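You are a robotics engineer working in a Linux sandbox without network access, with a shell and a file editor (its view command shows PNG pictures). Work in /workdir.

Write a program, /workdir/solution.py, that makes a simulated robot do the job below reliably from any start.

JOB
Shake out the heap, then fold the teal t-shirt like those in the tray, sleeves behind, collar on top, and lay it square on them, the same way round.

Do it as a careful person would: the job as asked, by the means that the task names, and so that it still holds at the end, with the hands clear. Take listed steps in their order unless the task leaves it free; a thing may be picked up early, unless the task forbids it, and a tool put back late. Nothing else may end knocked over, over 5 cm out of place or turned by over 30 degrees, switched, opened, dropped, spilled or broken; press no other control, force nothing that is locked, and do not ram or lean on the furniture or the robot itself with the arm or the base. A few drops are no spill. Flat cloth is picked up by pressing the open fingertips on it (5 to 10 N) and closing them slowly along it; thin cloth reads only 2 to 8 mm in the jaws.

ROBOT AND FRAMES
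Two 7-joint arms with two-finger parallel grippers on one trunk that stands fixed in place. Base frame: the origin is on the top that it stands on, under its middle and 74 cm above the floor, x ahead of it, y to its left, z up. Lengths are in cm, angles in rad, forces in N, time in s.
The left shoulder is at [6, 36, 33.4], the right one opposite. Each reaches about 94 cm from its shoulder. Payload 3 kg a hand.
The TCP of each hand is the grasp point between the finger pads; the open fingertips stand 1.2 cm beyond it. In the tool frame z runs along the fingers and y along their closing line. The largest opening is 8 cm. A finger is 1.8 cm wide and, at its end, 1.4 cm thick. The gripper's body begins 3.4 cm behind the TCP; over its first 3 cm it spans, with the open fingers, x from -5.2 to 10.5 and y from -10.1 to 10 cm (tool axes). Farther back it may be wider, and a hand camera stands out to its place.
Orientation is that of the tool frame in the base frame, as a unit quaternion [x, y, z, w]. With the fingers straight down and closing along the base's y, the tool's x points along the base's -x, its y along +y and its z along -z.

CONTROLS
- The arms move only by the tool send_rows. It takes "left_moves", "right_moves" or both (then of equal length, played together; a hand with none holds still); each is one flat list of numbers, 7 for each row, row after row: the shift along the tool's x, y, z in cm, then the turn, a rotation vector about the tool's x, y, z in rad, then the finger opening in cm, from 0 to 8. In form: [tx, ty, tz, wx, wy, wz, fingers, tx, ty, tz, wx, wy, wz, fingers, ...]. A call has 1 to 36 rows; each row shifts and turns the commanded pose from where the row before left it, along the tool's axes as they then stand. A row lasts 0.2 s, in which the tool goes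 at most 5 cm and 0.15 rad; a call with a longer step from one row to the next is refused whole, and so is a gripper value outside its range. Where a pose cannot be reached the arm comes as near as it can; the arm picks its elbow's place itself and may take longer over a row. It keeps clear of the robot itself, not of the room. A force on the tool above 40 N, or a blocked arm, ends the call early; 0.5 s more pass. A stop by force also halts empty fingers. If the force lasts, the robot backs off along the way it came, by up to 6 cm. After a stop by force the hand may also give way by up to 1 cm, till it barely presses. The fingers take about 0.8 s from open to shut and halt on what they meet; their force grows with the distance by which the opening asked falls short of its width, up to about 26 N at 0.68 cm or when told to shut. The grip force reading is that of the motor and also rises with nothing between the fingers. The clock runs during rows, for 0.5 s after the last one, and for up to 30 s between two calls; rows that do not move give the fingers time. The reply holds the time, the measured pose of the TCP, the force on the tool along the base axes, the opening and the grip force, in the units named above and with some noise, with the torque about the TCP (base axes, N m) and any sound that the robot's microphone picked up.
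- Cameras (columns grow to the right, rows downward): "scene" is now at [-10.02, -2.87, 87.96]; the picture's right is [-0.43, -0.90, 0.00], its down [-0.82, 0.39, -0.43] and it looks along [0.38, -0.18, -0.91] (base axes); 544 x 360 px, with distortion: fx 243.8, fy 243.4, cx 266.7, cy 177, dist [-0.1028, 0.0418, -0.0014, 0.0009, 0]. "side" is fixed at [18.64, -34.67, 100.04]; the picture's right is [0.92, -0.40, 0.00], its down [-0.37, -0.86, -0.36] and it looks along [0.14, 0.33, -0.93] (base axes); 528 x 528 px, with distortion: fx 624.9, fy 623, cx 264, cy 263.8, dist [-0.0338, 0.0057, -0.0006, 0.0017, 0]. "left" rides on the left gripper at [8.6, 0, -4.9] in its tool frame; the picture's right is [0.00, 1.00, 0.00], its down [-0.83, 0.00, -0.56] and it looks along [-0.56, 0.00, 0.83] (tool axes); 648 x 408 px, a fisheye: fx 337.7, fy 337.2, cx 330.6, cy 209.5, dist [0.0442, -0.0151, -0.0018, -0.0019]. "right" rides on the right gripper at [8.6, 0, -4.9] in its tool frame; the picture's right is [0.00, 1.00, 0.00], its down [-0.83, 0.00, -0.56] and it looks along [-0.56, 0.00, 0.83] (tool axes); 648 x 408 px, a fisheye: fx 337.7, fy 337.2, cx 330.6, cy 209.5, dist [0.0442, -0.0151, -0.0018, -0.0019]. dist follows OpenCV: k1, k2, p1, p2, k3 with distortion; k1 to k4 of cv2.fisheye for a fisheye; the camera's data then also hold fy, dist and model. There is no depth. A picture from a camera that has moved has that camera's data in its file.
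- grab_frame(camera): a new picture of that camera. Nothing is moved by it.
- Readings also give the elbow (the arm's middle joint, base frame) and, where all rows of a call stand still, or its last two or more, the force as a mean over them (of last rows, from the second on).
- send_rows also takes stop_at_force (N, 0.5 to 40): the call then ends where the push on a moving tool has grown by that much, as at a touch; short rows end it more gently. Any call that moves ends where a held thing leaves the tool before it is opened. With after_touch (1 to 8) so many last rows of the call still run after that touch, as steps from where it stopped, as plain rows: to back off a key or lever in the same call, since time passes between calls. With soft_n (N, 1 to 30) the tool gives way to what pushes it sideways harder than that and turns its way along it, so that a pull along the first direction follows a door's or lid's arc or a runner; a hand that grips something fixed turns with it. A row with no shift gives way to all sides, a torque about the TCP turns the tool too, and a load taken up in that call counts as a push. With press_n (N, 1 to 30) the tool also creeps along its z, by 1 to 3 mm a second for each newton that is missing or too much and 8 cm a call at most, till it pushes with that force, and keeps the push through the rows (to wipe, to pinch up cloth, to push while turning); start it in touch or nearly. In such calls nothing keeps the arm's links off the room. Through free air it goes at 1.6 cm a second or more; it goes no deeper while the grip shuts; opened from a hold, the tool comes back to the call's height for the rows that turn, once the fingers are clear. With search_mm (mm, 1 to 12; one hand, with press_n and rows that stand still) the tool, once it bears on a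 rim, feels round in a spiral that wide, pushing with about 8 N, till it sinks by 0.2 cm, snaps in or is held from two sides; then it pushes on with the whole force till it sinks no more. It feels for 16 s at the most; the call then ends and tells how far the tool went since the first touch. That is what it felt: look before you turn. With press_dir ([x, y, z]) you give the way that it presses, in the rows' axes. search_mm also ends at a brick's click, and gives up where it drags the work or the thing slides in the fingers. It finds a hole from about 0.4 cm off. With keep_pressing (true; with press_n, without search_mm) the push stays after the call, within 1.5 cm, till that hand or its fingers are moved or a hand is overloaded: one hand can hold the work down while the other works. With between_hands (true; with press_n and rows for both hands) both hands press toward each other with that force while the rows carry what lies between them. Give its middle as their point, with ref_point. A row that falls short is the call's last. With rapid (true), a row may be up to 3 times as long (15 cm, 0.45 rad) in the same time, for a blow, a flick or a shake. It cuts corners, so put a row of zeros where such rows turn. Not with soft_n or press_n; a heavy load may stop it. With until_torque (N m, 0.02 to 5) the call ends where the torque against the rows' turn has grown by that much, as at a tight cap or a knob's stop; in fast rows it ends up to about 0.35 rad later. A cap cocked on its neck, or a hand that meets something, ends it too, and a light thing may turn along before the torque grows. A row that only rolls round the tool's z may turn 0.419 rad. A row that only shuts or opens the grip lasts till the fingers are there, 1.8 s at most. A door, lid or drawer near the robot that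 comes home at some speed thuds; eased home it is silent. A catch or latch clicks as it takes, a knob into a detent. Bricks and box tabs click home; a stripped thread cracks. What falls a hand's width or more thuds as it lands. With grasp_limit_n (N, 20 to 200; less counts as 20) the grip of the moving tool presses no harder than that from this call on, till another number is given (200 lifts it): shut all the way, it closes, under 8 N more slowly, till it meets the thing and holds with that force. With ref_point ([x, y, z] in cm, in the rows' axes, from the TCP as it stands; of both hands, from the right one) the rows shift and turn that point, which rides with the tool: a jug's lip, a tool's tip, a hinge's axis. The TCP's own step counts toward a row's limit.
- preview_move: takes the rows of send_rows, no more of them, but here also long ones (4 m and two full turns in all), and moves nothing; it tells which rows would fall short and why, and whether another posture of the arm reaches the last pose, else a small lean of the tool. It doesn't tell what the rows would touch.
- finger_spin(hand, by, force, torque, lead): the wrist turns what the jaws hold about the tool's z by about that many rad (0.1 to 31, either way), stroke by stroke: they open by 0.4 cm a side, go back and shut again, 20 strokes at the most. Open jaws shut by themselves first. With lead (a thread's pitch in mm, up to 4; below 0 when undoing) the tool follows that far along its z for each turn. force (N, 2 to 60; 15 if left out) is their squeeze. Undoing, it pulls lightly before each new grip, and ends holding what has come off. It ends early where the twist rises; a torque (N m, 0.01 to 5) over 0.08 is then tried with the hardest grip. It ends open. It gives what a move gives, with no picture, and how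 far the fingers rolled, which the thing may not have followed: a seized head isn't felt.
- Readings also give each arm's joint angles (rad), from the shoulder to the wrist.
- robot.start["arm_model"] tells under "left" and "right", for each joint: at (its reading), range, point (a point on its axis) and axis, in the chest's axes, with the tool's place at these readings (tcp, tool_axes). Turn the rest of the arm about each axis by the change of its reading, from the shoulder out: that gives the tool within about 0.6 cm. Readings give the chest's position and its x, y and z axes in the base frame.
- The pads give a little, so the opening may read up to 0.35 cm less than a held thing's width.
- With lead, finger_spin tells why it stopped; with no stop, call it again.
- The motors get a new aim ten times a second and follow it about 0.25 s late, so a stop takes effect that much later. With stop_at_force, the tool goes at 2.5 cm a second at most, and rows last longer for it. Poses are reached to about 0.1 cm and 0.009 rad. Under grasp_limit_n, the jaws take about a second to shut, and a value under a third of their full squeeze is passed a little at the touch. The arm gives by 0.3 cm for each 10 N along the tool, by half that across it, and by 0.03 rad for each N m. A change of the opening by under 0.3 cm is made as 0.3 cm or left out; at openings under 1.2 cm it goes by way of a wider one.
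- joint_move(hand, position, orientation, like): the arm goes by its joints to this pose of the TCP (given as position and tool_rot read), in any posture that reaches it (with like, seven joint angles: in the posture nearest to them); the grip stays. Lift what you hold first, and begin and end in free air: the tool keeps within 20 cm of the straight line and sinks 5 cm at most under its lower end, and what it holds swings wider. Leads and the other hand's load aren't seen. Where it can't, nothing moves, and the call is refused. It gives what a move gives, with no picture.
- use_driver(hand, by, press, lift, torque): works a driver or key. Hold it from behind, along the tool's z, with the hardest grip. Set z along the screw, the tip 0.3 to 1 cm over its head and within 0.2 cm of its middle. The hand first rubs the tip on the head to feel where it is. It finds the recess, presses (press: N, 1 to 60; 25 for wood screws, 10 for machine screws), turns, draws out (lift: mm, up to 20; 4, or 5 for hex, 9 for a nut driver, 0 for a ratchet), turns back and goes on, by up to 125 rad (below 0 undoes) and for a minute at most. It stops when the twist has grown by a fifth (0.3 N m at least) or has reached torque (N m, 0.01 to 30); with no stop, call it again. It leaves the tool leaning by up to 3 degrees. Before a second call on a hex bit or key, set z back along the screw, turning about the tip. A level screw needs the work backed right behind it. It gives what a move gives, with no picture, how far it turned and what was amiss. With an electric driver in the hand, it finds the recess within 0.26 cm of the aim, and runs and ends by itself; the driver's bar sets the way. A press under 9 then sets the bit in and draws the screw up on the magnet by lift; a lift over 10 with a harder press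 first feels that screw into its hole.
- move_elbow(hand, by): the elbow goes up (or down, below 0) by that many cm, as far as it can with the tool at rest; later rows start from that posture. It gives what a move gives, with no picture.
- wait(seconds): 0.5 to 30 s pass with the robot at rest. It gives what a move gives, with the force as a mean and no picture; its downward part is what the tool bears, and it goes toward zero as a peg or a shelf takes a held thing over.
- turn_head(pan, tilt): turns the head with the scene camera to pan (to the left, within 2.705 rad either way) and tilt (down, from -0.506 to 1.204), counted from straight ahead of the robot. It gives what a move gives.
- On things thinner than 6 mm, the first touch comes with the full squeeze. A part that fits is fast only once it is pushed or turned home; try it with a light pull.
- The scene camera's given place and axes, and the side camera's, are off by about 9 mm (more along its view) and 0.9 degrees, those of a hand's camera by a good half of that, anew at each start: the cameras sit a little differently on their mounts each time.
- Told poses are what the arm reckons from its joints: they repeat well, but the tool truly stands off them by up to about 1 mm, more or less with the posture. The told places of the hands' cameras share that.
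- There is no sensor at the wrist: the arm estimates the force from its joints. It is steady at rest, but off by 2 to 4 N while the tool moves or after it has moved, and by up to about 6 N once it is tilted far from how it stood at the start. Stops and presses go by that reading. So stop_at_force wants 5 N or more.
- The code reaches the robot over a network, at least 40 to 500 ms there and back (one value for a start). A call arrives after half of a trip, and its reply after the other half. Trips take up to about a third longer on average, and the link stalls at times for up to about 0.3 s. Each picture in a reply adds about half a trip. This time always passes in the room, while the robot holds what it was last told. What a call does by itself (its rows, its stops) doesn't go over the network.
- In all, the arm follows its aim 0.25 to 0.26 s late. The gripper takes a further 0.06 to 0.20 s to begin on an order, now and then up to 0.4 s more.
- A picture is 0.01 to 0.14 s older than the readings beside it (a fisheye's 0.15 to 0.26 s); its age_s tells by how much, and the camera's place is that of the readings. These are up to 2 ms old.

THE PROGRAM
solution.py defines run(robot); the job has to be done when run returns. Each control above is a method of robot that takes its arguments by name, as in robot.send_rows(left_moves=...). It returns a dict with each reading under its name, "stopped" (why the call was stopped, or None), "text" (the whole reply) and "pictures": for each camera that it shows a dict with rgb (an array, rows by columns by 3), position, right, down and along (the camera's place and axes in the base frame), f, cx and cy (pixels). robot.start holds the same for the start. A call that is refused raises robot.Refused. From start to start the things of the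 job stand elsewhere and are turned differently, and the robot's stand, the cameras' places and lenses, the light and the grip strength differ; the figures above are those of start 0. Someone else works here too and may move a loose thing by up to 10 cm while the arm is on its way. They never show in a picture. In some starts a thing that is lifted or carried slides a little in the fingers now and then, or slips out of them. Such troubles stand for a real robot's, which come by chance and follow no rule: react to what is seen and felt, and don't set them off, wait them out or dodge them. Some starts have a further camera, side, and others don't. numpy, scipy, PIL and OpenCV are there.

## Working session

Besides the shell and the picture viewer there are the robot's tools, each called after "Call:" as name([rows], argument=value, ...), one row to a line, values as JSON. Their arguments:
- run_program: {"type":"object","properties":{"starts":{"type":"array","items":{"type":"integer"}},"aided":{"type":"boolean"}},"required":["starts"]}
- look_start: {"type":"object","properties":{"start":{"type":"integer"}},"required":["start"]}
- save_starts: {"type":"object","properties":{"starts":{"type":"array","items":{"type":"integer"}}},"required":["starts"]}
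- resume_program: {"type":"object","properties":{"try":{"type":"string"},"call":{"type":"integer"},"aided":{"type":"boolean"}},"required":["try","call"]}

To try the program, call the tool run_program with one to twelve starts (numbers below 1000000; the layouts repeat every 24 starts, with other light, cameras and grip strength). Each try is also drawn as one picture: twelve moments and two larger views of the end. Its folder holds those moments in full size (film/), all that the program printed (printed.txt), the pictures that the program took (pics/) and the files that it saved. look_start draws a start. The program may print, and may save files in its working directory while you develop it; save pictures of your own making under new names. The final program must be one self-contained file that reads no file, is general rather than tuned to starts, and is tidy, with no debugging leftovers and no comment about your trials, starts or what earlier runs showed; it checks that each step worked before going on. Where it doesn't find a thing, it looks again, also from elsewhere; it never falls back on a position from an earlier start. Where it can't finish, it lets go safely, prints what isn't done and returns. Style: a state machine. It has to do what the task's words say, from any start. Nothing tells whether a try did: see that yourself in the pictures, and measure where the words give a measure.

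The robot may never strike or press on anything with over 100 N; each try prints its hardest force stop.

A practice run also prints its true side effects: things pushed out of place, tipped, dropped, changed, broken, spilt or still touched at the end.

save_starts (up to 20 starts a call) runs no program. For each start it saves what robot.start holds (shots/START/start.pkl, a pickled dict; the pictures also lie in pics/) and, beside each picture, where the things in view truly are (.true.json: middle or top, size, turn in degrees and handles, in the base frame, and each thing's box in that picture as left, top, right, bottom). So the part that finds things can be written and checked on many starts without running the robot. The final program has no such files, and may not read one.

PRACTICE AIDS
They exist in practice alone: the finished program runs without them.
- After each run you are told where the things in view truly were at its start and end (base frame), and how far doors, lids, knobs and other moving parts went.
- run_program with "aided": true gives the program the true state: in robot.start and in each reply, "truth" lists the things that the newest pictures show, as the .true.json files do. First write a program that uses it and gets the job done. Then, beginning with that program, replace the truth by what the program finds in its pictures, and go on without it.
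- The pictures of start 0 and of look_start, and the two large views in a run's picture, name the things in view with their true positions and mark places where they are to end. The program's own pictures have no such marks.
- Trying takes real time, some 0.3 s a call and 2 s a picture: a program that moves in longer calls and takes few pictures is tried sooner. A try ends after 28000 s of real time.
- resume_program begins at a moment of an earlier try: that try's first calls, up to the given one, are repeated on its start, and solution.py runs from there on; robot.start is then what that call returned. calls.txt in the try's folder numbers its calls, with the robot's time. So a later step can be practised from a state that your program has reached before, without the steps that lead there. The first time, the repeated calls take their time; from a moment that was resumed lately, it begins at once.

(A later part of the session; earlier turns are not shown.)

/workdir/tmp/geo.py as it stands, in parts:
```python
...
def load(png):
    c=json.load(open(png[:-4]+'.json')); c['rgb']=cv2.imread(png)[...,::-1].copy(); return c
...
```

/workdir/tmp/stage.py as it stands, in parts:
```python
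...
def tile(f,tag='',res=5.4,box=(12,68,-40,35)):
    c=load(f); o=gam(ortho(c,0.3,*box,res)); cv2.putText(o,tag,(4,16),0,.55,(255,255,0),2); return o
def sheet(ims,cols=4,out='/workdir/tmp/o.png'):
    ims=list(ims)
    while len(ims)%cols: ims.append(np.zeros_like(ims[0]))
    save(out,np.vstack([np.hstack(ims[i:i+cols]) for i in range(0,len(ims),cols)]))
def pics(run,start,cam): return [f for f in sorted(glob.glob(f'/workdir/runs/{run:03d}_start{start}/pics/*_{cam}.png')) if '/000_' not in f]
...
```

```bash
cd /workdir; sed -n 800,1130p solution.py
```

```text
            inward = unit(patch.points[np.linalg.norm(patch.points - end, axis=1) < 4].mean(0) - end)
            length = np.linalg.norm(end - hand)
            if length < 40.0 and self.shakes < 2:
                self.travel({"right": PARKED})
                return self.hang
            if length < 30.0 and self.hangs % 3:
                self.release(["left"])
                self.travel({"right": PARKED})
                self.shirt = patch
                self.handles = [c for c in patch.corners() if np.linalg.norm(c[0] - hand) > 0.7 * length]
                return self.shake_out
            point = end + (1.8 + 0.5 * attempt) * inward
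            try:
                self.pinch([{"right": (point, wrap(angle_of(hand - point), np.pi / 2))}], 4.5)
            except Miss:
                self.release(["right"])
                continue
            self.check_hold(SIDES)
            return self.open_out
        raise Setback("the shirt's end could not be taken")

    def lay(self, slack, widest, track):
        """Lifts the shirt by the two held corners, shakes it and lays it down along a track of (x, z)."""
        self.lays, self.pulls, self.grips = self.lays + 1, 0, None
        x, y, z, half, angle = self.bar()[:5]
        taut = min(half + slack, widest)
        lane = self.lane - max(taut - 22.5, 0)
        self.carry([Bar(np.clip(x, 32, 52), y, z + 9, half, angle), Bar(50, lane, 43, taut)], rest=1)
        self.check_hold(SIDES)
        self.arms.raise_elbows()
        self.shake(SIDES)
        stations = [Bar(x, lane, z, taut) for x, z in track]
        self.carry(stations[:1], rest=3)
        self.carry(stations[1:], rest=1)
        self.check_hold(SIDES)
        self.release(SIDES)
        self.misses = 0

    def open_out(self):
        """Lays the shirt, held at two far corners, toward the robot, so that its other corners show."""
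        self.lay(1.5, 26.0, [(self.near + 41.7, 37.0), (self.near + 7.7, 3.0)])
        self.grips = [self.arms.pose(s)[:2] for s in SIDES]
        return self.inspect

    def lies_flat(self):
        """Whether the shirt lies spread in its place; if so, its axis is set from hem and neck."""
        origin, angle = self.axis
        tips = np.array([self.sleeve_tip(s) for s in (1, -1)])
        least = 18.0 if self.collar_hangs or self.lays > 2 else 21.0
        if not (-2 < origin[0] - self.near < 4 and tips[:, 0].min() > least and tips[:, 1].min() > 29.0):
            return False
        if not self.collar_hangs:
            neck, misfit = find_neck(self.shirt, origin, angle)
            skew, length = local_frame(origin, angle)[1](neck)
            if misfit > 1.0 or abs(skew) > 3 or not -2.0 < length - NECK_DIP[1] < 2.2:
                return False
            angle = angle_of(neck - origin)
        shoulders = local_frame(origin, angle)[0]([(u, min(38.5, self.edge - origin[0] - 0.5)) for u in (10, -10)])
        self.axis = origin, angle
        return self.shirt.depth(shoulders).min() > 0

    def inspect(self):
        """Looks at how the shirt lies and chooses what to do with it."""
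        try:
            patch = self.find_shirt(np.array([self.near + 22, self.lane]))
        except Setback:
            return self.check
        origin, angle, misfit = find_hem(patch)
        self.axis, self.front_up = (origin, wrap(angle)), patch.motif_area > 4
        if self.beyond_pile(patch.points).min() < 0:
            return self.shake_out
        if self.follow_pile(self.sight.picture):
            self.choose_lane()
        hem_shows = misfit < 0.75 and patch.area > 650
        if hem_shows and not self.front_up and abs(wrap(angle)) < 0.25:
            if self.lies_flat():
                return self.fold_left
            if origin[0] > self.near + 2 and self.pulls < 2 and self.misses < 3:
                return self.draw_flat
        if self.lays > 4 or self.misses > 2 or not (hem_shows or self.grips):
            self.handles = [self.hem_corner(-1 if self.front_up else 1)] if hem_shows else []
            return self.shake_out
        return self.take_sleeves if hem_shows else self.take_corners

    def take_corners(self):
        """Takes the sleeve that hung lowest and the one that was held. If the lowest corner is no sleeve, the shirt is
        hung anew from there; if that is in doubt, it is opened out once more, which keeps it off the table's end."""
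        corners = self.shirt.corners()
        across = heading(angle_of(self.grips[0] - self.grips[1]) + np.pi / 2)
        held = [min(corners, key=lambda c: np.linalg.norm(c[0] - grip) - 3 * c[2]) for grip in self.grips]
        lowest = max(corners, key=lambda c: abs((c[0] - held[0][0]) @ across) + 4 * c[2])
        hem, sleeve = sorted(held, key=lambda c: np.linalg.norm(c[0] - lowest[0]))
        span, flank = (np.linalg.norm(lowest[0] - c[0]) for c in (sleeve, hem))
        if not (39.5 < span < 53.5 and 14.0 < flank < 41.0) or self.shirt.area < 760:
            self.handles = [lowest]
            return self.shake_out
        inset = 1.7 + 0.5 * self.misses
        self.pinch(pairings(*(point + inset * inward for point, inward, _ in (sleeve, lowest))), 4.0)
        return self.lay_out if 45.0 < span < 51.5 and 28.5 < flank < 36.5 else self.open_out

    def take_sleeves(self):
        """Takes the shirt's own left sleeve with the left hand and its right one with the other, so that its back will
        face the robot. Where the arms would cross for that, the left hand hangs it anew by its left hem corner."""
        origin, angle = self.axis
        to_base = local_frame(origin, angle)[0]
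        side = -1 if self.front_up or abs(angle) > 2.0 else 1
        inset = (1.0 + 0.3 * self.misses) * np.array([1.6, 0.7])
        left, right = (to_base((self.sleeve_tip(s) - inset) * [s, 1]) for s in (side, -side))
        if left[1] - right[1] < 5:
            self.handles = [self.hem_corner(side)]
            return self.shake_out
        self.pinch([facing(left, right)], 4.0)
        return self.lay_out

    def lay_out(self):
        """Lays the shirt, held by its sleeves, away from the robot, hem first and back up.
        The last stretch draws back, so that the collar comes to lie beyond the sleeves."""
        end = np.clip(self.edge - 3.0, NEAREST + 33.0, self.near + 36.5)
        self.lay(0.8, 23.4, [(end - 27.0, 37.0), (end + 3.0, 14.5), (end + 2.5, 9.0), (end, 3.0)])
        return self.inspect

    def hem_corner(self, side):
        """A corner of the hem and the way inward: side 1 is to the left of the way to the collar, -1 to the right."""
        to_base = local_frame(*self.axis)[0]
        inward = unit(to_base([-side, 1]) - to_base([0, 0]))
        outside = to_base([side * HEM_CORNER[0], 0]) - 2 * inward
        return self.shirt.outline[np.argmin(np.linalg.norm(self.shirt.outline - outside, axis=1))], inward

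    def sleeve_tip(self, side):
        """The outermost point of a sleeve: how far it lies to its side and up from the hem."""
        uv = local_frame(*self.axis)[1](self.shirt.outline) * [side, 1]
        return uv[np.argmax(uv @ [1, 0.45])]

    def draw_flat(self):
        """Lifts the hem till the pleats fall out of the body, and draws it back to its place."""
        slack = np.clip(SLEEVE_TIP[1] - np.mean([self.sleeve_tip(s)[1] for s in (1, -1)]), 0, 14)
        corners = [self.hem_corner(side) for side in (1, -1)]
        self.pinch([facing(*(point + (2.4 + 0.4 * self.misses) * inward for point, inward in corners))], 4.0)
        self.pulls += 1
        x, y, _, half, angle = self.bar()[:5]
        top = np.clip(self.edge - 33.0, 25.0, 32.0)
        ahead, line = top - 3.5 - slack, self.shirt.middle[1]
        track = [(x + ahead, top), (self.near + 11.0, 12.0), (self.near + 4.0, 3.0), (self.near + 2.0, 2.8)]
        start = Bar(x + 0.5 * ahead, y, 12.0, half, angle)
        self.carry([start] + [Bar(x, line, z, half) for x, z in track], 3.5, rest=1)
        self.check_hold(SIDES)
        self.release(SIDES)
        self.misses = 0
        return self.inspect

    def fold_side(self, side, crease):
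        """Folds one side with its sleeve onto the back, along a crease this far from the middle line."""
        origin, angle = self.axis
        to_base = local_frame(origin, angle)[0]
        far, near = SIDES[::side]
        inset = 0.4 * self.misses
        grips = {far: self.sleeve_tip(side) - [1.5 + inset, 1.0], near: np.array([14.4 - inset, 2.0 + inset])}
        self.pinch([{s: (to_base(grips[s] * [side, 1]), angle) for s in SIDES}], 3.5)
        paths = {}
        for hand in SIDES:
            u, v = grips[hand]
            flap, (short, landing) = u - crease, (1.9, 4.0) if hand == far else (1.2, 2.8)
            arc = [(0.6 * flap, 1.5 + 0.6 * flap), (0.2 * short - 0.1 * flap, 1.5 + 0.75 * flap),
                   (0.7 * (short - flap), 2.0 + 0.4 * flap), (short - flap, landing)]
            paths[hand] = [np.array([*to_base([side * (crease + out), v]), z, angle, 0, 0]) for out, z in arc]
        self.move(paths, step=2.5, rest=1)
        self.check_hold(SIDES)
        self.release(SIDES, 3.0, angle - side * np.pi / 2)
        self.misses = 0

    def fold_left(self):
        """Folds the left side in, along the line that the pile's width gives."""
        self.fold_side(1, self.pile_size[0] / 2 + 0.3)
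        return self.fold_right

    def fold_right(self):
        """Makes sure that the left side lies folded, and folds the right one so that the width comes out right."""
        origin, angle = self.axis
        patch = self.find_shirt(origin + 22 * heading(angle), 56.0)
        origin, angle, misfit = patch.fit(RIGHT_HEM_SHAPE if self.collar_hangs else HALF_FOLDED_SHAPE, origin, angle)
        crease = self.pile_size[0] / 2 + 0.3
        excess = local_frame(origin, angle)[1](patch.outline)[:, 0].max() - crease
        if misfit > 0.9 or excess > 3.2:
            raise Setback("the left side is not folded in")
        self.axis = origin, angle
        self.fold_side(-1, crease - 0.8 * np.clip(excess - 0.2, -1.0, 1.5))
        return self.fold_hem

    def measure(self, near, height):
        """Looks at the partly folded shirt: finds its near end, and tells its width, length and what sticks out."""
        patch = self.find_shirt(near, height)
        middle, angle, width, length = box_of(patch, self.axis[1])
        to_base, to_local = local_frame(middle, angle)
        u, v = to_local(patch.outline).T
        start = np.median(v[(np.abs(u) < 7.5) & (v < 0)])
        self.axis = to_base([0, start]), angle
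        return width, v.max() - start, np.abs(u).max() - width / 2

    def fold_hem(self):
        """Makes sure that both sides lie folded, and folds the hem up to the shoulders.
        A collar that hangs over the table's end is drawn in first, by lifting the hem straight up."""
        width, length, sticking_out = self.measure(self.axis[0] + 22 * heading(self.axis[1]), 56.0)
        length = NECK_PEAK[1] + 1.0 if self.collar_hangs else length
        if abs(width - self.pile_size[0] - 0.7) > 3.0 or abs(length - NECK_PEAK[1]) > 3 or sticking_out > 2.0:
            raise Setback("the sides are not folded neatly")
        origin, angle = self.axis
        to_base = local_frame(origin, angle)[0]
        half, inset = width / 2 - 1.9, 2.2 + 0.4 * self.misses
        self.pinch([facing(to_base([half, inset]), to_base([-half, inset]))], 4.5, 2.6, 0.4)
        end = min(2 * (length - self.pile_size[1]) - 4.4, length - 3.3)
        drawn, start = (5.0, (inset, 14.0)) if self.collar_hangs else (0.0, (0.15 * end, 8.0))
        self.carry([Bar(*to_base([0, start[0]]), start[1], half, angle)], 1.0)
        arc = [(0.35, 13, 0), (0.57, 13.5, -0.1), (0.8, 10, -0.3), (1.0, 5.6, -0.4)]
        landing = np.array([-0.35, end])
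        self.carry([Bar(*to_base(a * landing - [0, drawn]), z, half, angle, lean) for a, z, lean in arc], 3.0, rest=1)
        self.check_hold(SIDES)
        self.release(SIDES, 3.5, angle)
        self.axis, self.misses = (to_base([0, length / 2 - drawn]), angle), 0
        return self.stack

    def stack(self):
        """Lifts the packet by its fold and lays it on the pile, turned over so that the collar is on top."""
        self.find_pile(self.pile_middle)
        strip_angle = self.axis[1]
        width, length, sticking_out = self.measure(self.axis[0] + 11 * heading(strip_angle), 38.0)
        if self.axis[0][0] + length > self.edge + 3.0:
            length = max(length, self.pile_size[1])
        wider, longer = np.subtract([width, length], self.pile_size)
        if abs(wider - 1.3) > 3.0 or abs(longer - 1.0) > 3.5 or sticking_out > 2.0:
            raise Setback("the hem is not folded up neatly")
        origin, angle = self.axis[0], (self.axis[1] + strip_angle) / 2
        to_base = local_frame(origin, angle)[0]
        half = width / 2 - 2.0
        self.pinch([facing(to_base([half, 2.0]), to_base([-half, 2.0]))], 5.0, 3.0, 0.8)
        track = [(3, 8), (9, 18), (14, 25), (14, 31)]
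        self.carry([Bar(*to_base([0, v]), z, half, angle) for v, z in track], 3.5, rest=4)
        self.check_hold(SIDES)
        skew = self.skew()
        for station in np.linspace(self.bar(), self.over_pile(half, skew, *STACKING_TRACK[0]), 4)[1:]:
            self.carry([station], 3.5)
            self.arms.raise_elbows()
        if self.follow_pile(self.view("left", self.pile_top).picture):
            self.carry([self.over_pile(half, skew, *STACKING_TRACK[0])], 3.5, rest=2)
        self.check_hold(SIDES)
        self.carry([self.over_pile(half, skew, *point) for point in STACKING_TRACK[1:]], 2.5, rest=1)
        self.release(SIDES, 3.5, self.pile_angle)
        self.misses = 0
        return self.check

    def skew(self):
        """The angle by which the lifted packet hangs to the left in the grip, from the shoulder that each hand sees."""
        bar, shoulders = self.bar(), []
        for side in SIDES:
            patches = self.view(side, bar.z - 18.0).patches
            if not patches:
                return 0.0
            out, ahead = (local_frame(bar[:2], bar.angle)[1](patches[0].outline) * [SIGN[side], 1]).T
            flank = out > out.max() - 5.5
            first, last = ahead[flank].min(), ahead[flank].max()
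            shoulders.append(out[flank & (ahead <= max(first, (first + last) / 2 - 0.5))].max())
        return np.clip((shoulders[0] - shoulders[1] + 0.4) / 25.0, -0.16, 0.16)

    def over_pile(self, half, skew, ahead, above, lean=0.0):
        """The hands' station this far ahead of the pile's middle and above its top, set against the packet's skew."""
        point = self.pile_middle + ahead * heading(self.pile_angle)
        tipped = np.arctan2(max(ahead + 13.0, 0), above)
        return Bar(*point, self.pile_top + 0.9 + above, half - 0.3, self.pile_angle + skew * np.sin(tipped), lean,
                   tilt=-skew * half * np.cos(tipped), jut=2.3)

    def check(self):
        """Makes sure that the pile has grown by a shirt that lies square on it, its print where the pile's was."""
        sightings = []
        for shift in (-16.0, 0.0):
            view = self.look(self.pile_middle + [0, shift], 42.0, self.pile_top + 1.5)
            patch = min(view.patches, key=lambda p: np.linalg.norm(p.middle - self.pile_middle), default=None)
            if patch is None:
                raise Setback("the pile is not to be seen")
            if patch.motif_area > 8:
                sightings.append(sighting(view, patch))
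        self.shirt = patch
        if len(sightings) < 2:
            return self.shake_out
        mark = least_squares(lambda p: reprojection(sightings, p, self.mount), [*self.pile_print, self.pile_top]).x
        to_local = local_frame(self.pile_middle, self.pile_angle)[1]
        aside, along = to_local(mark[:2]) - to_local(self.pile_print)
        collar_aside = aside - 10.0 * (print_axis(patch, self.print_angle) - self.print_angle)
        overhang = self.beyond_pile(patch.outline).max()
        grown = mark[2] > self.pile_top + 1.8
        if not grown and overhang < 2.0:
            raise Setback("the shirt is neither on the table nor on the pile")
        if not grown or overhang > 3.3 or abs(aside) > 2.3 or abs(along) > 4.3 or abs(collar_aside) > 2.6:
            return self.shake_out
        return None

    def recover(self):
        """Frees the hands after a step that failed and chooses where to go on."""
        self.let_go()
        if self.lane is None:
            return self.survey
        if not isinstance(self.trouble, Miss):
            self.grips = None
        elif self.misses < 4 and self.failed in (self.fold_right, self.fold_hem, self.stack):
            return self.failed
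        return self.inspect

    def step(self, state):
        """Runs one state and returns the next. A ValueError comes of a view that shows too little to be measured."""
        try:
            return state()
        except (Setback, ValueError, self.robot.Refused) as trouble:
            self.failed, self.trouble, self.misses = state, trouble, self.misses + 1
            return self.recover

    def withdraw(self):
        """Ends with the hands open and clear of everything."""
        self.let_go()
        self.travel(APART)

    def worth_going_on(self):
        return self.hangs <= MOST_HANGS and self.misses <= MOST_MISSES and self.arms.read["clock"] < TIME_LIMIT


def run(robot):
    job = Job(robot)
    state = job.survey
    while state is not None and job.worth_going_on():
        state = job.step(state)
    if state is not None:
        print(f"Not done: the shirt does not lie folded on the pile ({job.trouble or 'it would not lie flat'}).")
    job.step(job.withdraw)
```

Call:
run_program(starts=[264,265,266,267,268,269,276,282,284,271,272,273])

```text
start 264: the program ran to its end; ended at 336 s after 158 calls; force stops 0; side effects: none; picture: runs/060_start264/film.png
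truly, at the start (base frame, cm): teal t-shirt middle [24.9, -18.8, 3.2], its own corners (two of the hem, then the upper outer ends) [[32.8, -19.4, 0.1], [25.5, -19.2, 0.1], [21.3, -8.3, 0.1], [29.2, -27.2, 0.1]], the middle of its top edge [16.9, -15.4, 0.5], 21% lying open
truly, at the end (base frame, cm): teal t-shirt middle [42.4, 39.0, 5.9], its own corners (two of the hem, then the upper outer ends) [[30.6, 35.2, 5.9], [33.1, 47.6, 5.5], [38.8, 35.1, 6.1], [41.0, 44.7, 5.8]], the middle of its top edge [32.4, 43.0, 5.0], 26% lying open; folded teal t-shirt middle [40.9, 39.8, 3.5], turned 77.0 degrees; folded teal t-shirt middle [39.9, 39.9, 1.4], turned 75.0 degrees; t-shirt tray middle [40.3, 39.4, 1.2], turned 76.0 degrees

start 265: the program ran to its end; ended at 294 s after 158 calls; force stops 0; side effects: none; picture: runs/060_start265/film.png
truly, at the start (base frame, cm): teal t-shirt middle [21.2, -19.4, 3.2], its own corners (two of the hem, then the upper outer ends) [[29.1, -18.9, 0.1], [21.9, -19.8, 0.1], [16.2, -9.6, 0.1], [26.8, -27.1, 0.1]], the middle of its top edge [12.8, -17.2, 0.5], 21% lying open
truly, at the end (base frame, cm): teal t-shirt middle [45.8, 39.2, 6.0], its own corners (two of the hem, then the upper outer ends) [[37.6, 29.3, 5.8], [35.0, 39.7, 5.0], [45.2, 33.8, 7.2], [41.7, 43.7, 5.6]], the middle of its top edge [35.0, 36.9, 4.7], 26% lying open; folded teal t-shirt middle [44.3, 39.1, 3.5], turned 104.0 degrees; folded teal t-shirt middle [43.3, 37.8, 1.4], turned 102.0 degrees; t-shirt tray middle [43.9, 38.5, 1.2], turned 103.0 degrees

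start 266: the program ran to its end; ended at 307 s after 158 calls; force stops 0; side effects: none; picture: runs/060_start266/film.png
truly, at the start (base frame, cm): teal t-shirt middle [33.4, -32.6, 3.2], its own corners (two of the hem, then the upper outer ends) [[40.8, -35.4, 0.1], [33.8, -33.2, 0.1], [32.8, -21.6, 0.1], [35.3, -41.9, 0.1]], the middle of its top edge [26.6, -27.2, 0.5], 21% lying open
truly, at the end (base frame, cm): teal t-shirt middle [48.4, 35.1, 5.7], its own corners (two of the hem, then the upper outer ends) [[37.5, 30.2, 5.3], [37.3, 41.2, 5.2], [47.6, 31.5, 6.7], [45.6, 37.0, 5.1]], the middle of its top edge [37.8, 37.1, 5.2], 28% lying open; folded teal t-shirt middle [47.0, 35.5, 3.5], turned 85.0 degrees; folded teal t-shirt middle [46.0, 35.7, 1.4], turned 82.0 degrees; t-shirt tray middle [46.4, 35.1, 1.2], turned 84.0 degrees

start 267: the program ran to its end; ended at 342 s after 172 calls; force stops 0; side effects: none; picture: runs/060_start267/film.png
truly, at the start (base frame, cm): teal t-shirt middle [23.1, -18.0, 3.2], its own corners (two of the hem, then the upper outer ends) [[31.0, -18.6, 0.1], [23.7, -18.4, 0.1], [19.6, -7.5, 0.1], [27.4, -26.4, 0.1]], the middle of its top edge [15.1, -14.6, 0.5], 20% lying open
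truly, at the end (base frame, cm): teal t-shirt middle [43.7, 38.0, 5.9], its own corners (two of the hem, then the upper outer ends) [[33.2, 34.6, 5.4], [36.2, 48.0, 5.0], [40.8, 34.9, 5.8], [42.3, 42.4, 5.9]], the middle of its top edge [32.4, 40.6, 4.7], 29% lying open; folded teal t-shirt middle [42.5, 38.6, 3.5], turned 77.0 degrees; folded teal t-shirt middle [41.5, 38.7, 1.4], turned 75.0 degrees; t-shirt tray middle [41.8, 38.3, 1.2], turned 76.0 degrees

start 268: the program ran to its end; ended at 348 s after 164 calls; force stops 1, the hardest at 40 N; side effects: none; picture: runs/060_start268/film.png
truly, at the start (base frame, cm): teal t-shirt middle [35.5, -21.8, 3.2], its own corners (two of the hem, then the upper outer ends) [[43.4, -21.2, 0.1], [36.2, -22.2, 0.1], [30.3, -12.1, 0.1], [41.2, -29.4, 0.1]], the middle of its top edge [27.1, -19.8, 0.5], 20% lying open
truly, at the end (base frame, cm): teal t-shirt middle [51.7, 41.0, 6.1], its own corners (two of the hem, then the upper outer ends) [[41.1, 35.9, 5.2], [42.7, 48.5, 5.3], [50.5, 38.0, 6.3], [50.1, 46.4, 6.0]], the middle of its top edge [41.2, 41.0, 5.6], 25% lying open; folded teal t-shirt middle [50.2, 41.4, 3.5], turned 91.0 degrees; folded teal t-shirt middle [49.2, 41.0, 1.4], turned 88.0 degrees; t-shirt tray middle [49.7, 40.9, 1.2], turned 90.0 degrees

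start 269: the program ran to its end; ended at 302 s after 158 calls; force stops 0; side effects: none; picture: runs/060_start269/film.png
truly, at the start (base frame, cm): teal t-shirt middle [27.4, -26.2, 3.2], its own corners (two of the hem, then the upper outer ends) [[35.3, -26.9, 0.1], [28.0, -26.6, 0.1], [23.9, -15.7, 0.1], [31.7, -34.6, 0.1]], the middle of its top edge [19.4, -22.7, 0.5], 20% lying open
truly, at the end (base frame, cm): teal t-shirt middle [42.7, 39.7, 6.0], its own corners (two of the hem, then the upper outer ends) [[31.4, 35.2, 5.2], [34.8, 43.7, 6.1], [40.8, 34.7, 6.2], [39.9, 43.8, 6.4]], the middle of its top edge [31.6, 38.3, 5.0], 26% lying open; folded teal t-shirt middle [41.0, 39.7, 3.5], turned 94.0 degrees; folded teal t-shirt middle [39.8, 39.1, 1.4], turned 91.0 degrees; t-shirt tray middle [40.5, 39.2, 1.2], turned 92.0 degrees

start 276: the program ran to its end; ended at 302 s after 165 calls; force stops 0; side effects: none; picture: runs/060_start276/film.png
truly, at the start (base frame, cm): teal t-shirt middle [23.7, -21.4, 3.2], its own corners (two of the hem, then the upper outer ends) [[31.4, -19.4, 0.1], [24.4, -21.6, 0.1], [16.9, -12.7, 0.1], [30.6, -27.8, 0.1]], the middle of its top edge [15.0, -20.8, 0.5], 21% lying open
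truly, at the end (base frame, cm): teal t-shirt middle [49.4, 41.4, 6.0], its own corners (two of the hem, then the upper outer ends) [[39.3, 34.8, 5.4], [39.2, 45.9, 4.9], [49.1, 38.3, 6.8], [46.6, 44.5, 5.6]], the middle of its top edge [38.6, 38.1, 5.1], 27% lying open; folded teal t-shirt middle [47.8, 41.5, 3.5], turned 102.0 degrees; folded teal t-shirt middle [46.8, 40.3, 1.4], turned 99.0 degrees; t-shirt tray middle [47.4, 41.0, 1.2], turned 100.0 degrees

start 282: the program ran to its end; ended at 357 s after 166 calls; force stops 2, the hardest at 40 N; side effects: none; picture: runs/060_start282/film.png
truly, at the start (base frame, cm): teal t-shirt middle [23.6, -25.2, 3.2], its own corners (two of the hem, then the upper outer ends) [[31.0, -28.0, 0.1], [24.0, -25.8, 0.1], [23.0, -14.2, 0.1], [25.5, -34.5, 0.1]], the middle of its top edge [16.8, -19.8, 0.5], 21% lying open
truly, at the end (base frame, cm): teal t-shirt middle [51.1, 39.7, 6.0], its own corners (two of the hem, then the upper outer ends) [[41.3, 33.7, 5.2], [41.4, 43.5, 5.0], [50.0, 35.3, 6.6], [48.7, 43.8, 5.8]], the middle of its top edge [40.1, 38.5, 4.8], 26% lying open; folded teal t-shirt middle [49.0, 39.5, 3.5], turned 99.0 degrees; folded teal t-shirt middle [47.9, 38.4, 1.4], turned 96.0 degrees; t-shirt tray middle [48.6, 39.0, 1.2], turned 98.0 degrees

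start 284: the program ran to its end; ended at 685 s after 342 calls; force stops 4, the hardest at 40 N; side effects: none; picture: runs/060_start284/film.png
truly, at the start (base frame, cm): teal t-shirt middle [24.4, -27.0, 3.2], its own corners (two of the hem, then the upper outer ends) [[31.9, -29.8, 0.1], [24.9, -27.6, 0.1], [23.9, -16.0, 0.1], [26.3, -36.3, 0.1]], the middle of its top edge [17.7, -21.5, 0.5], 20% lying open
truly, at the end (base frame, cm): teal t-shirt middle [39.7, 40.5, 5.9], its own corners (two of the hem, then the upper outer ends) [[29.4, 33.3, 5.0], [27.8, 45.1, 5.9], [39.4, 36.4, 5.9], [39.3, 40.2, 6.1]], the middle of its top edge [29.3, 40.0, 5.6], 26% lying open; folded teal t-shirt middle [38.5, 40.7, 3.5], turned 96.0 degrees; folded teal t-shirt middle [37.3, 39.9, 1.4], turned 93.0 degrees; t-shirt tray middle [38.1, 40.2, 1.2], turned 94.0 degrees

start 271: the program ran to its end; ended at 329 s after 164 calls; force stops 0; side effects: none; picture: runs/060_start271/film.png
truly, at the start (base frame, cm): teal t-shirt middle [29.9, -22.2, 3.2], its own corners (two of the hem, then the upper outer ends) [[37.7, -24.0, 0.1], [30.5, -22.7, 0.1], [28.0, -11.4, 0.1], [33.0, -31.1, 0.1]], the middle of its top edge [22.5, -17.7, 0.5], 21% lying open; folded teal t-shirt middle [47.2, 33.8, 3.5], turned 109.0 degrees
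truly, at the end (base frame, cm): teal t-shirt middle [49.0, 34.3, 6.0], its own corners (two of the hem, then the upper outer ends) [[39.3, 24.2, 6.3], [37.4, 37.6, 6.3], [50.1, 27.9, 7.0], [46.4, 38.4, 5.5]], the middle of its top edge [39.5, 30.8, 5.4], 27% lying open; folded teal t-shirt middle [47.2, 33.8, 3.5], turned 109.0 degrees; folded teal t-shirt middle [46.3, 32.8, 1.4], turned 106.0 degrees; t-shirt tray middle [46.8, 33.2, 1.2], turned 107.0 degrees

start 272: the program ran to its end; ended at 343 s after 158 calls; force stops 1, the hardest at 40 N; side effects: none; picture: runs/060_start272/film.png
truly, at the start (base frame, cm): teal t-shirt middle [26.6, -29.3, 3.2], its own corners (two of the hem, then the upper outer ends) [[34.5, -28.5, 0.1], [27.3, -29.7, 0.1], [21.2, -19.7, 0.1], [32.5, -36.8, 0.1]], the middle of its top edge [18.2, -27.5, 0.5], 20% lying open
truly, at the end (base frame, cm): teal t-shirt middle [44.6, 39.5, 5.9], its own corners (two of the hem, then the upper outer ends) [[32.9, 33.4, 5.7], [33.6, 44.2, 5.3], [42.8, 35.2, 5.8], [43.7, 45.3, 5.4]], the middle of its top edge [33.9, 38.8, 5.3], 25% lying open; folded teal t-shirt middle [42.9, 39.7, 3.5], turned 91.0 degrees; folded teal t-shirt middle [41.9, 39.4, 1.4], turned 88.0 degrees; t-shirt tray middle [42.4, 39.3, 1.2], turned 89.0 degrees

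start 273: the program ran to its end; ended at 291 s after 162 calls; force stops 3, the hardest at 40 N; side effects: none; picture: runs/060_start273/film.png
truly, at the start (base frame, cm): teal t-shirt middle [29.6, -26.5, 3.2], its own corners (two of the hem, then the upper outer ends) [[37.4, -27.3, 0.1], [30.2, -26.9, 0.1], [26.3, -15.9, 0.1], [33.7, -35.0, 0.1]], the middle of its top edge [21.6, -22.8, 0.5], 20% lying open
truly, at the end (base frame, cm): teal t-shirt middle [42.2, 39.0, 6.0], its own corners (two of the hem, then the upper outer ends) [[33.7, 31.1, 5.5], [30.5, 41.3, 5.3], [41.6, 36.4, 6.1], [39.8, 41.6, 5.1]], the middle of its top edge [31.2, 38.0, 5.0], 27% lying open; folded teal t-shirt middle [41.3, 39.0, 3.5], turned 100.0 degrees; folded teal t-shirt middle [40.2, 37.8, 1.4], turned 98.0 degrees; t-shirt tray middle [40.8, 38.5, 1.2], turned 99.0 degrees
```

```bash
cd /workdir/tmp; cat > truth/060.txt <<'E'
264 40.9 39.8 77 42.4 39.0 32.4 43.0 30.6 35.2 33.1 47.6
265 44.3 39.1 104 45.8 39.2 35.0 36.9 37.6 29.3 35.0 39.7
266 47.0 35.5 85 48.4 35.1 37.8 37.1 37.5 30.2 37.3 41.2
267 42.5 38.6 77 43.7 38.0 32.4 40.6 33.2 34.6 36.2 48.0
268 50.2 41.4 91 51.7 41.0 41.2 41.0 41.1 35.9 42.7 48.5
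269 41.0 39.7 94 42.7 39.7 31.6 38.3 31.4 35.2 34.8 43.7
276 47.8 41.5 102 49.4 41.4 38.6 38.1 39.3 34.8 39.2 45.9
282 49.0 39.5 99 51.1 39.7 40.1 38.5 41.3 33.7 41.4 43.5
284 38.5 40.7 96 39.7 40.5 29.3 40.0 29.4 33.3 27.8 45.1
271 47.2 33.8 109 49.0 34.3 39.5 30.8 39.3 24.2 37.4 37.6
272 42.9 39.7 91 44.6 39.5 33.9 38.8 32.9 33.4 33.6 44.2
273 41.3 39.0 100 42.2 39.0 31.2 38.0 33.7 31.1 30.5 41.3
E
python3 top2.py 060; for d in ../runs/060_start*; do echo $d $(wc -c < $d/printed.txt); done; cat top2.py
```

```text
264 centre [-0.4, 1.6] neck [1.2, -9.0] hems [-6.8, -9.0] [5.8, -9.4] outline [-10.4 -10.2] [ 9.1 11.3] pile top 3.7
265 centre [-0.3, 1.5] neck [0.1, -9.6] hems [-7.9, -8.9] [2.8, -8.9] outline [ -9.6 -10.5] [ 8.6 11.5] pile top 3.9
266 centre [-0.3, 1.4] neck [0.8, -9.3] hems [-6.1, -9.0] [4.8, -10.2] outline [-10.6 -10.3] [ 9.4 11.3] pile top 3.8
267 centre [-0.3, 1.3] neck [-0.3, -10.3] hems [-6.0, -8.2] [7.7, -8.3] outline [-10.  -11.1] [10.2 11.2] pile top 3.8
268 centre [-0.4, 1.5] neck [-0.2, -9.0] hems [-5.3, -9.2] [7.2, -7.4] outline [ -9.3 -10. ] [ 8.6 11.2] pile top 3.7
269 centre [-0.1, 1.7] neck [-0.7, -9.5] hems [-3.8, -9.9] [4.4, -5.9] outline [ -9.6 -10.2] [ 8.8 11.9] pile top 3.7
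276 centre [-0.4, 1.5] neck [-1.4, -9.7] hems [-4.8, -9.7] [6.1, -7.5] outline [-10.1 -10.8] [10.4 12.1] pile top 4.0
282 centre [-0.1, 2.1] neck [0.4, -8.9] hems [-4.5, -8.5] [5.1, -6.9] outline [ -9.6 -10. ] [ 9.7 11.9] pile top 3.9
284 centre [-0.3, 1.2] neck [0.3, -9.2] hems [-6.4, -9.8] [5.5, -10.2] outline [ -9.8 -10.6] [ 9.  10.7] pile top 3.8
271 centre [-0.1, 1.9] neck [-0.3, -8.3] hems [-6.5, -10.6] [6.8, -8.0] outline [ -9.5 -10.6] [10.3 12.1] pile top 3.9
272 centre [-0.2, 1.7] neck [-0.7, -9.0] hems [-6.1, -10.1] [4.7, -9.2] outline [ -9.6 -10. ] [ 9.2 11.5] pile top 4.0
273 centre [-0.2, 0.9] neck [0.8, -10.1] hems [-6.5, -8.9] [4.1, -10.2] outline [-10.4 -11.4] [ 9.3 10.8] pile top 3.9
../runs/060_start264 0
../runs/060_start265 0
../runs/060_start266 0
../runs/060_start267 0
../runs/060_start268 0
../runs/060_start269 0
../runs/060_start271 0
../runs/060_start272 0
../runs/060_start273 0
../runs/060_start276 0
../runs/060_start282 0
../runs/060_start284 0
import sys
from stage import *
# top2.py RUN [starts] : no log needed; the last look at the pile in the true frame of its top shirt (truth/RUN.txt)
run=int(sys.argv[1]); only=sys.argv[2:]
G={}; exec(open('/workdir/solution.py').read(),G)
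ims=[]
for line in open(f'truth/{run:03d}.txt'):
    w=line.split(); s=w[0]
    if only and s not in only: continue
    v=np.array(w[1:],float); mid=v[:2]; pa=np.radians(v[2]-90)
    tb,tl=G['local_frame'](mid,pa)
    C=[load(f) for f in pics(run,s,'left')]
    S=[]
    for c in C[:8]:
        V=G['TopView'](c,4.0,np.zeros(6)); p=G['Job'].pile_patch(None,V)
        if p is not None and np.linalg.norm(p.middle-mid)<5: S.append(G['sighting'](V,p)); pr=p.motif.mean(0)
        if len(S)==6: break
    mount,mark=G['calibrate'](S,np.array([*pr,4.0]))
    cam=[k for k in C if abs(k['position'][2]-42)<.5 and np.linalg.norm(np.array(k['position'][:2])-mid)<8][-1]
    V=G['TopView'](cam,6.0,mount); p=min(V.patches,key=lambda p:np.linalg.norm(p.middle-mid)); uv=tl(p.outline)
    f=lambda q:np.round(tl(q),1).tolist()
    print(s,'centre',f(v[3:5]),'neck',f(v[5:7]),'hems',f(v[7:9]),f(v[9:11]),'outline',np.round(uv.min(0),1),np.round(uv.max(0),1),'pile top',round(mark[2],1))
    k=11 if not only else 16; U,W=np.meshgrid(np.arange(-15,15,1/k),np.arange(-16,16,1/k))
    px=G['project'](cam,np.dstack([tb(np.stack([U,W],-1)),np.full_like(U,6.0)]),mount).astype(np.float32)
    im=cv2.remap(cam['rgb'],px[...,0],px[...,1],cv2.INTER_CUBIC).astype(np.float32); im=np.clip((im/np.median(im[...,1]))**1.4*125,0,255).astype(np.uint8)
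    cv2.rectangle(im,(int((15-9.45)*k),int((16-11.45)*k)),(int((15+9.45)*k),int((16+11.45)*k)),(255,255,0),1); cv2.putText(im,s,(4,16),0,.6,(255,255,0),2)
    n=tl(v[5:7]); cv2.circle(im,(int((15+n[0])*k),int((16+n[1])*k)),3,(255,0,0),-1); ims.append(im)
sheet(ims,4 if not only else min(3,len(ims)))
```

View /workdir/tmp/o.png

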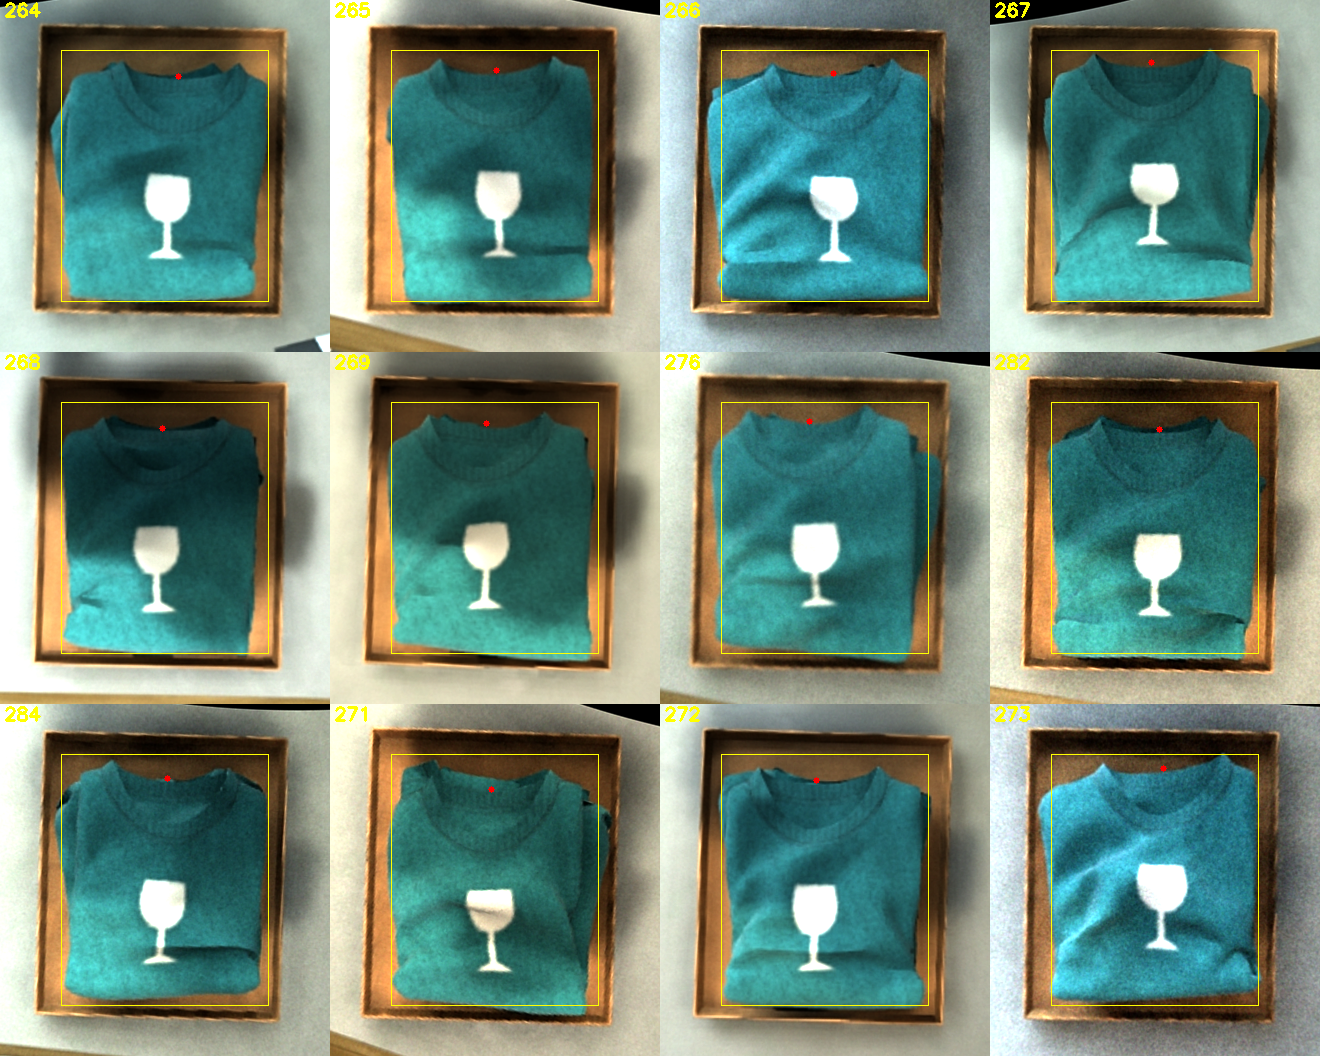

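View /workdir/runs/060_start284/film.png

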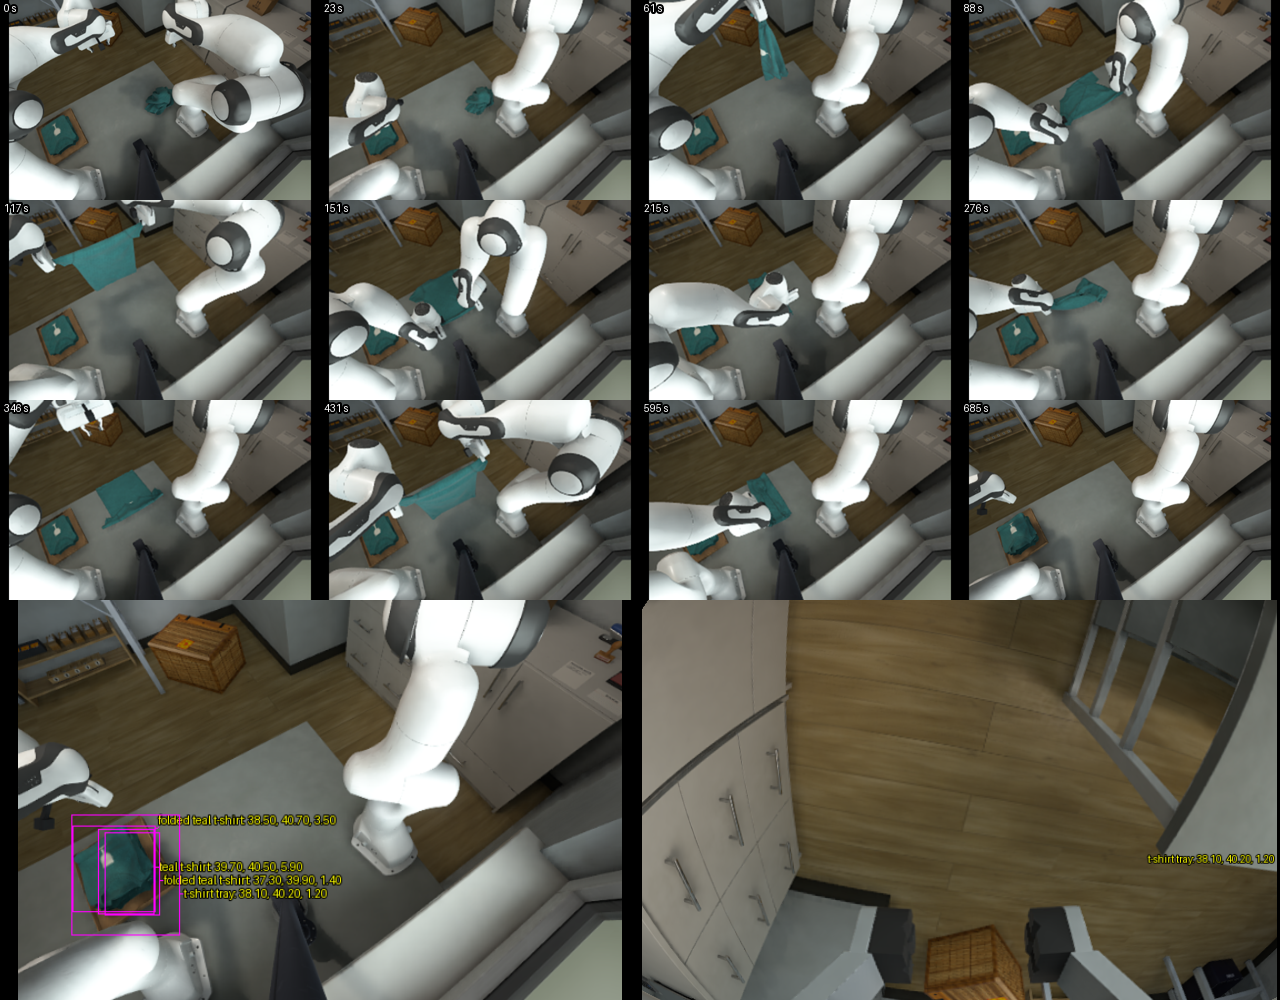

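View /workdir/runs/060_start266/film.png

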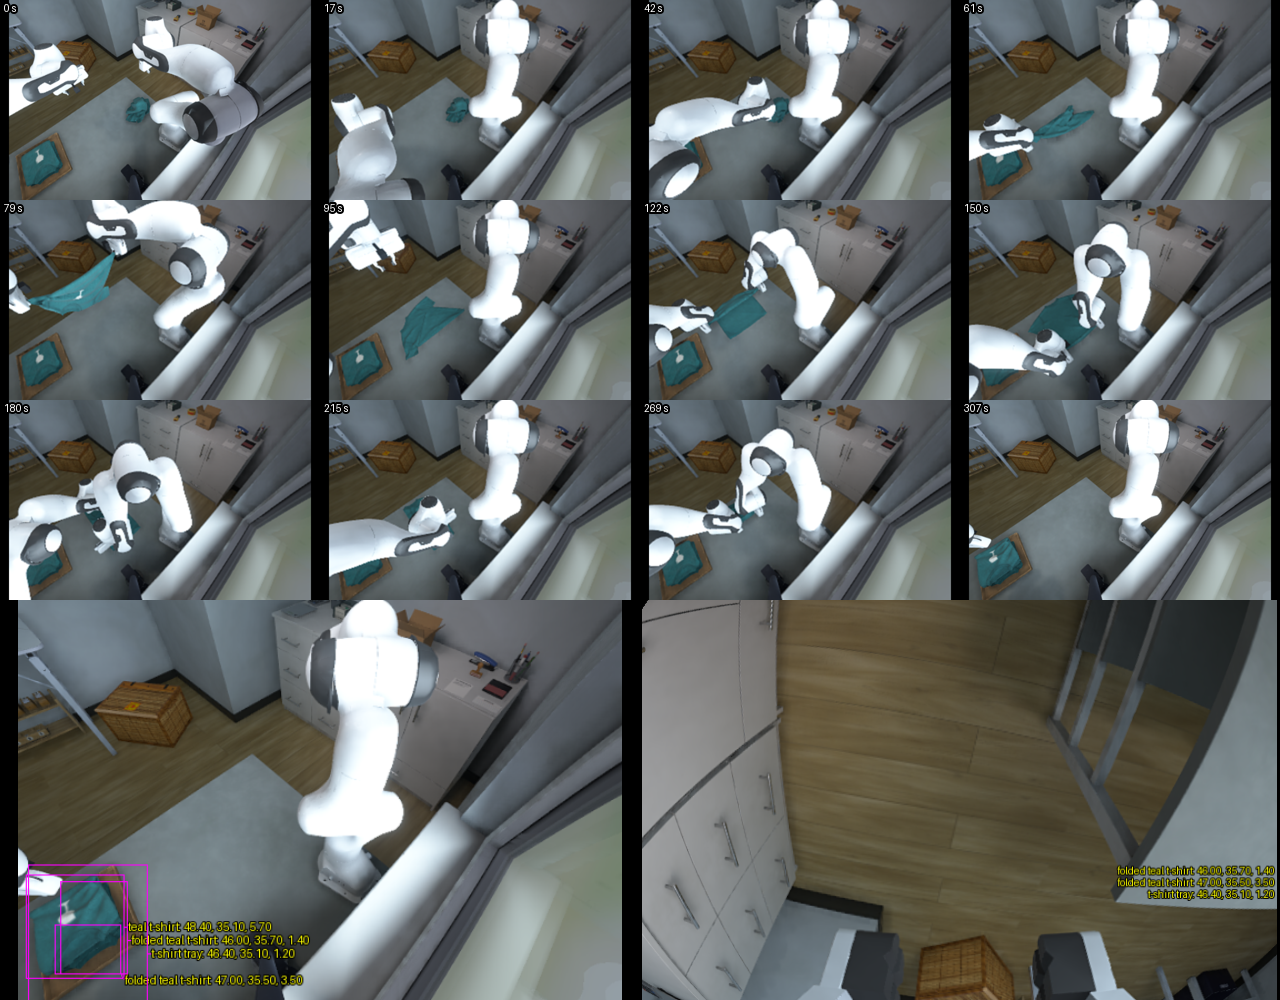

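```bash
cd /workdir/tmp; cat insp.py; cat strips.py; sed -n 1,12p ../runs/060_start284/calls.txt; ls ../runs/060_start284/ ../runs/060_start284/film
```

```text
import sys,re
from stage import *
# insp.py RUN starts... : top views taken from high up, one row per start
run=int(sys.argv[1]); starts=[a for a in sys.argv[2:] if '=' not in a]; opt=dict(a.split('=') for a in sys.argv[2:] if '=' in a)
n=int(opt.get('n',6)); res=float(opt.get('res',4.0)); skip=int(opt.get('skip',0))
rows=[]
for s in starts:
    ims=[]
    for f in pics(run,s,'left'):
        c=load(f)
        if c['position'][2]>58.5 and c['position'][1]<10 and int(f.split('/')[-1][:3])>38:
            ims.append(tile(f,f"{s}:{f.split('/')[-1][:3]}",res,(12,70,-36,30)))
    ims=ims[skip:skip+n]
    while len(ims)<n: ims.append(np.zeros((int(58*res),int(66*res),3),np.uint8))
    rows+=ims
sheet(rows,int(opt.get('c',n)))
import sys
from stage import *
# strips.py RUN starts : the strip and the packet on the table
run=int(sys.argv[1]); ims=[]
for s in sys.argv[2:]:
    P=pics(run,s,'left'); C=[load(f) for f in P]
    a=[c for c in C if abs(c['position'][2]-56)<.3 and c['position'][1]<10]; b=[c for c in C if abs(c['position'][2]-38)<.3 and c['position'][1]<10]
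    if not b: continue
    y=b[0]['position'][1]; o=[]
    for c in (a[1],b[0]):
        im=ortho(c,1.5,18,69,y-12.5,y+12.5,8.4).astype(np.float32); t=im[...,1]>1.2*im[...,0]
        o.append(np.clip((im/np.median(im[t][:,1]))**1.8*135,0,255).astype(np.uint8))
    o=np.hstack(o); cv2.putText(o,s,(4,16),0,.55,(255,255,0),2); ims.append(o)
sheet(ims,4)
1 2.2 s joint_move
2 4.2 s joint_move
3 5.2 s wait
4 5.3 s grab_frame
5 7.0 s joint_move
6 8.1 s wait
7 8.1 s grab_frame
8 10.2 s joint_move
9 11.3 s wait
10 11.3 s grab_frame
11 15.3 s joint_move
12 16.4 s wait
../runs/060_start284/:
calls.txt
film
film.png
pics
printed.txt
solution.py

../runs/060_start284/film:
00_0s.png
01_23s.png
02_61s.png
03_88s.png
04_117s.png
05_151s.png
06_215s.png
07_276s.png
08_346s.png
09_431s.png
10_595s.png
11_685s.png
```

```bash
cd /workdir/tmp; python3 - <<'E'
from stage import *
ims=[]
for f in pics(60,'284','left'):
    c=load(f)
    if c['position'][2]>37 and c['position'][1]<10 and int(f.split('/')[-1][:3])>30:
        ims.append(tile(f,f"{f.split('/')[-1][:3]} z{c['position'][2]:.0f}",4.0,(12,70,-40,26)))
print(len(ims)); sheet(ims,5)
E
grep -n "grab_frame" ../runs/060_start284/calls.txt | tr '\n' ';' | head -c 2500
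```

```text
19
4:4 5.3 s grab_frame;7:7 8.1 s grab_frame;10:10 11.3 s grab_frame;13:13 16.5 s grab_frame;16:16 24.5 s grab_frame;19:19 29.0 s grab_frame;22:22 32.1 s grab_frame;25:25 34.9 s grab_frame;27:27 36.1 s grab_frame;30:30 40.3 s grab_frame;33:33 43.5 s grab_frame;45:45 68.8 s grab_frame;60:60 98.0 s grab_frame;76:76 133.3 s grab_frame;89:89 161.8 s grab_frame;103:103 193.5 s grab_frame;117:117 219.3 s grab_frame;132:132 255.7 s grab_frame;144:144 280.4 s grab_frame;159:159 310.3 s grab_frame;175:175 345.9 s grab_frame;192:192 381.3 s grab_frame;205:205 409.5 s grab_frame;223:223 444.9 s grab_frame;236:236 473.3 s grab_frame;253:253 509.3 s grab_frame;266:266 536.9 s grab_frame;280:280 564.8 s grab_frame;294:294 591.5 s grab_frame;309:309 627.5 s grab_frame;312:312 631.9 s grab_frame;321:321 651.9 s grab_frame;323:323 653.1 s grab_frame;329:329 662.1 s grab_frame;337:337 680.4 s grab_frame;340:340 683.1 s grab_frame;
```

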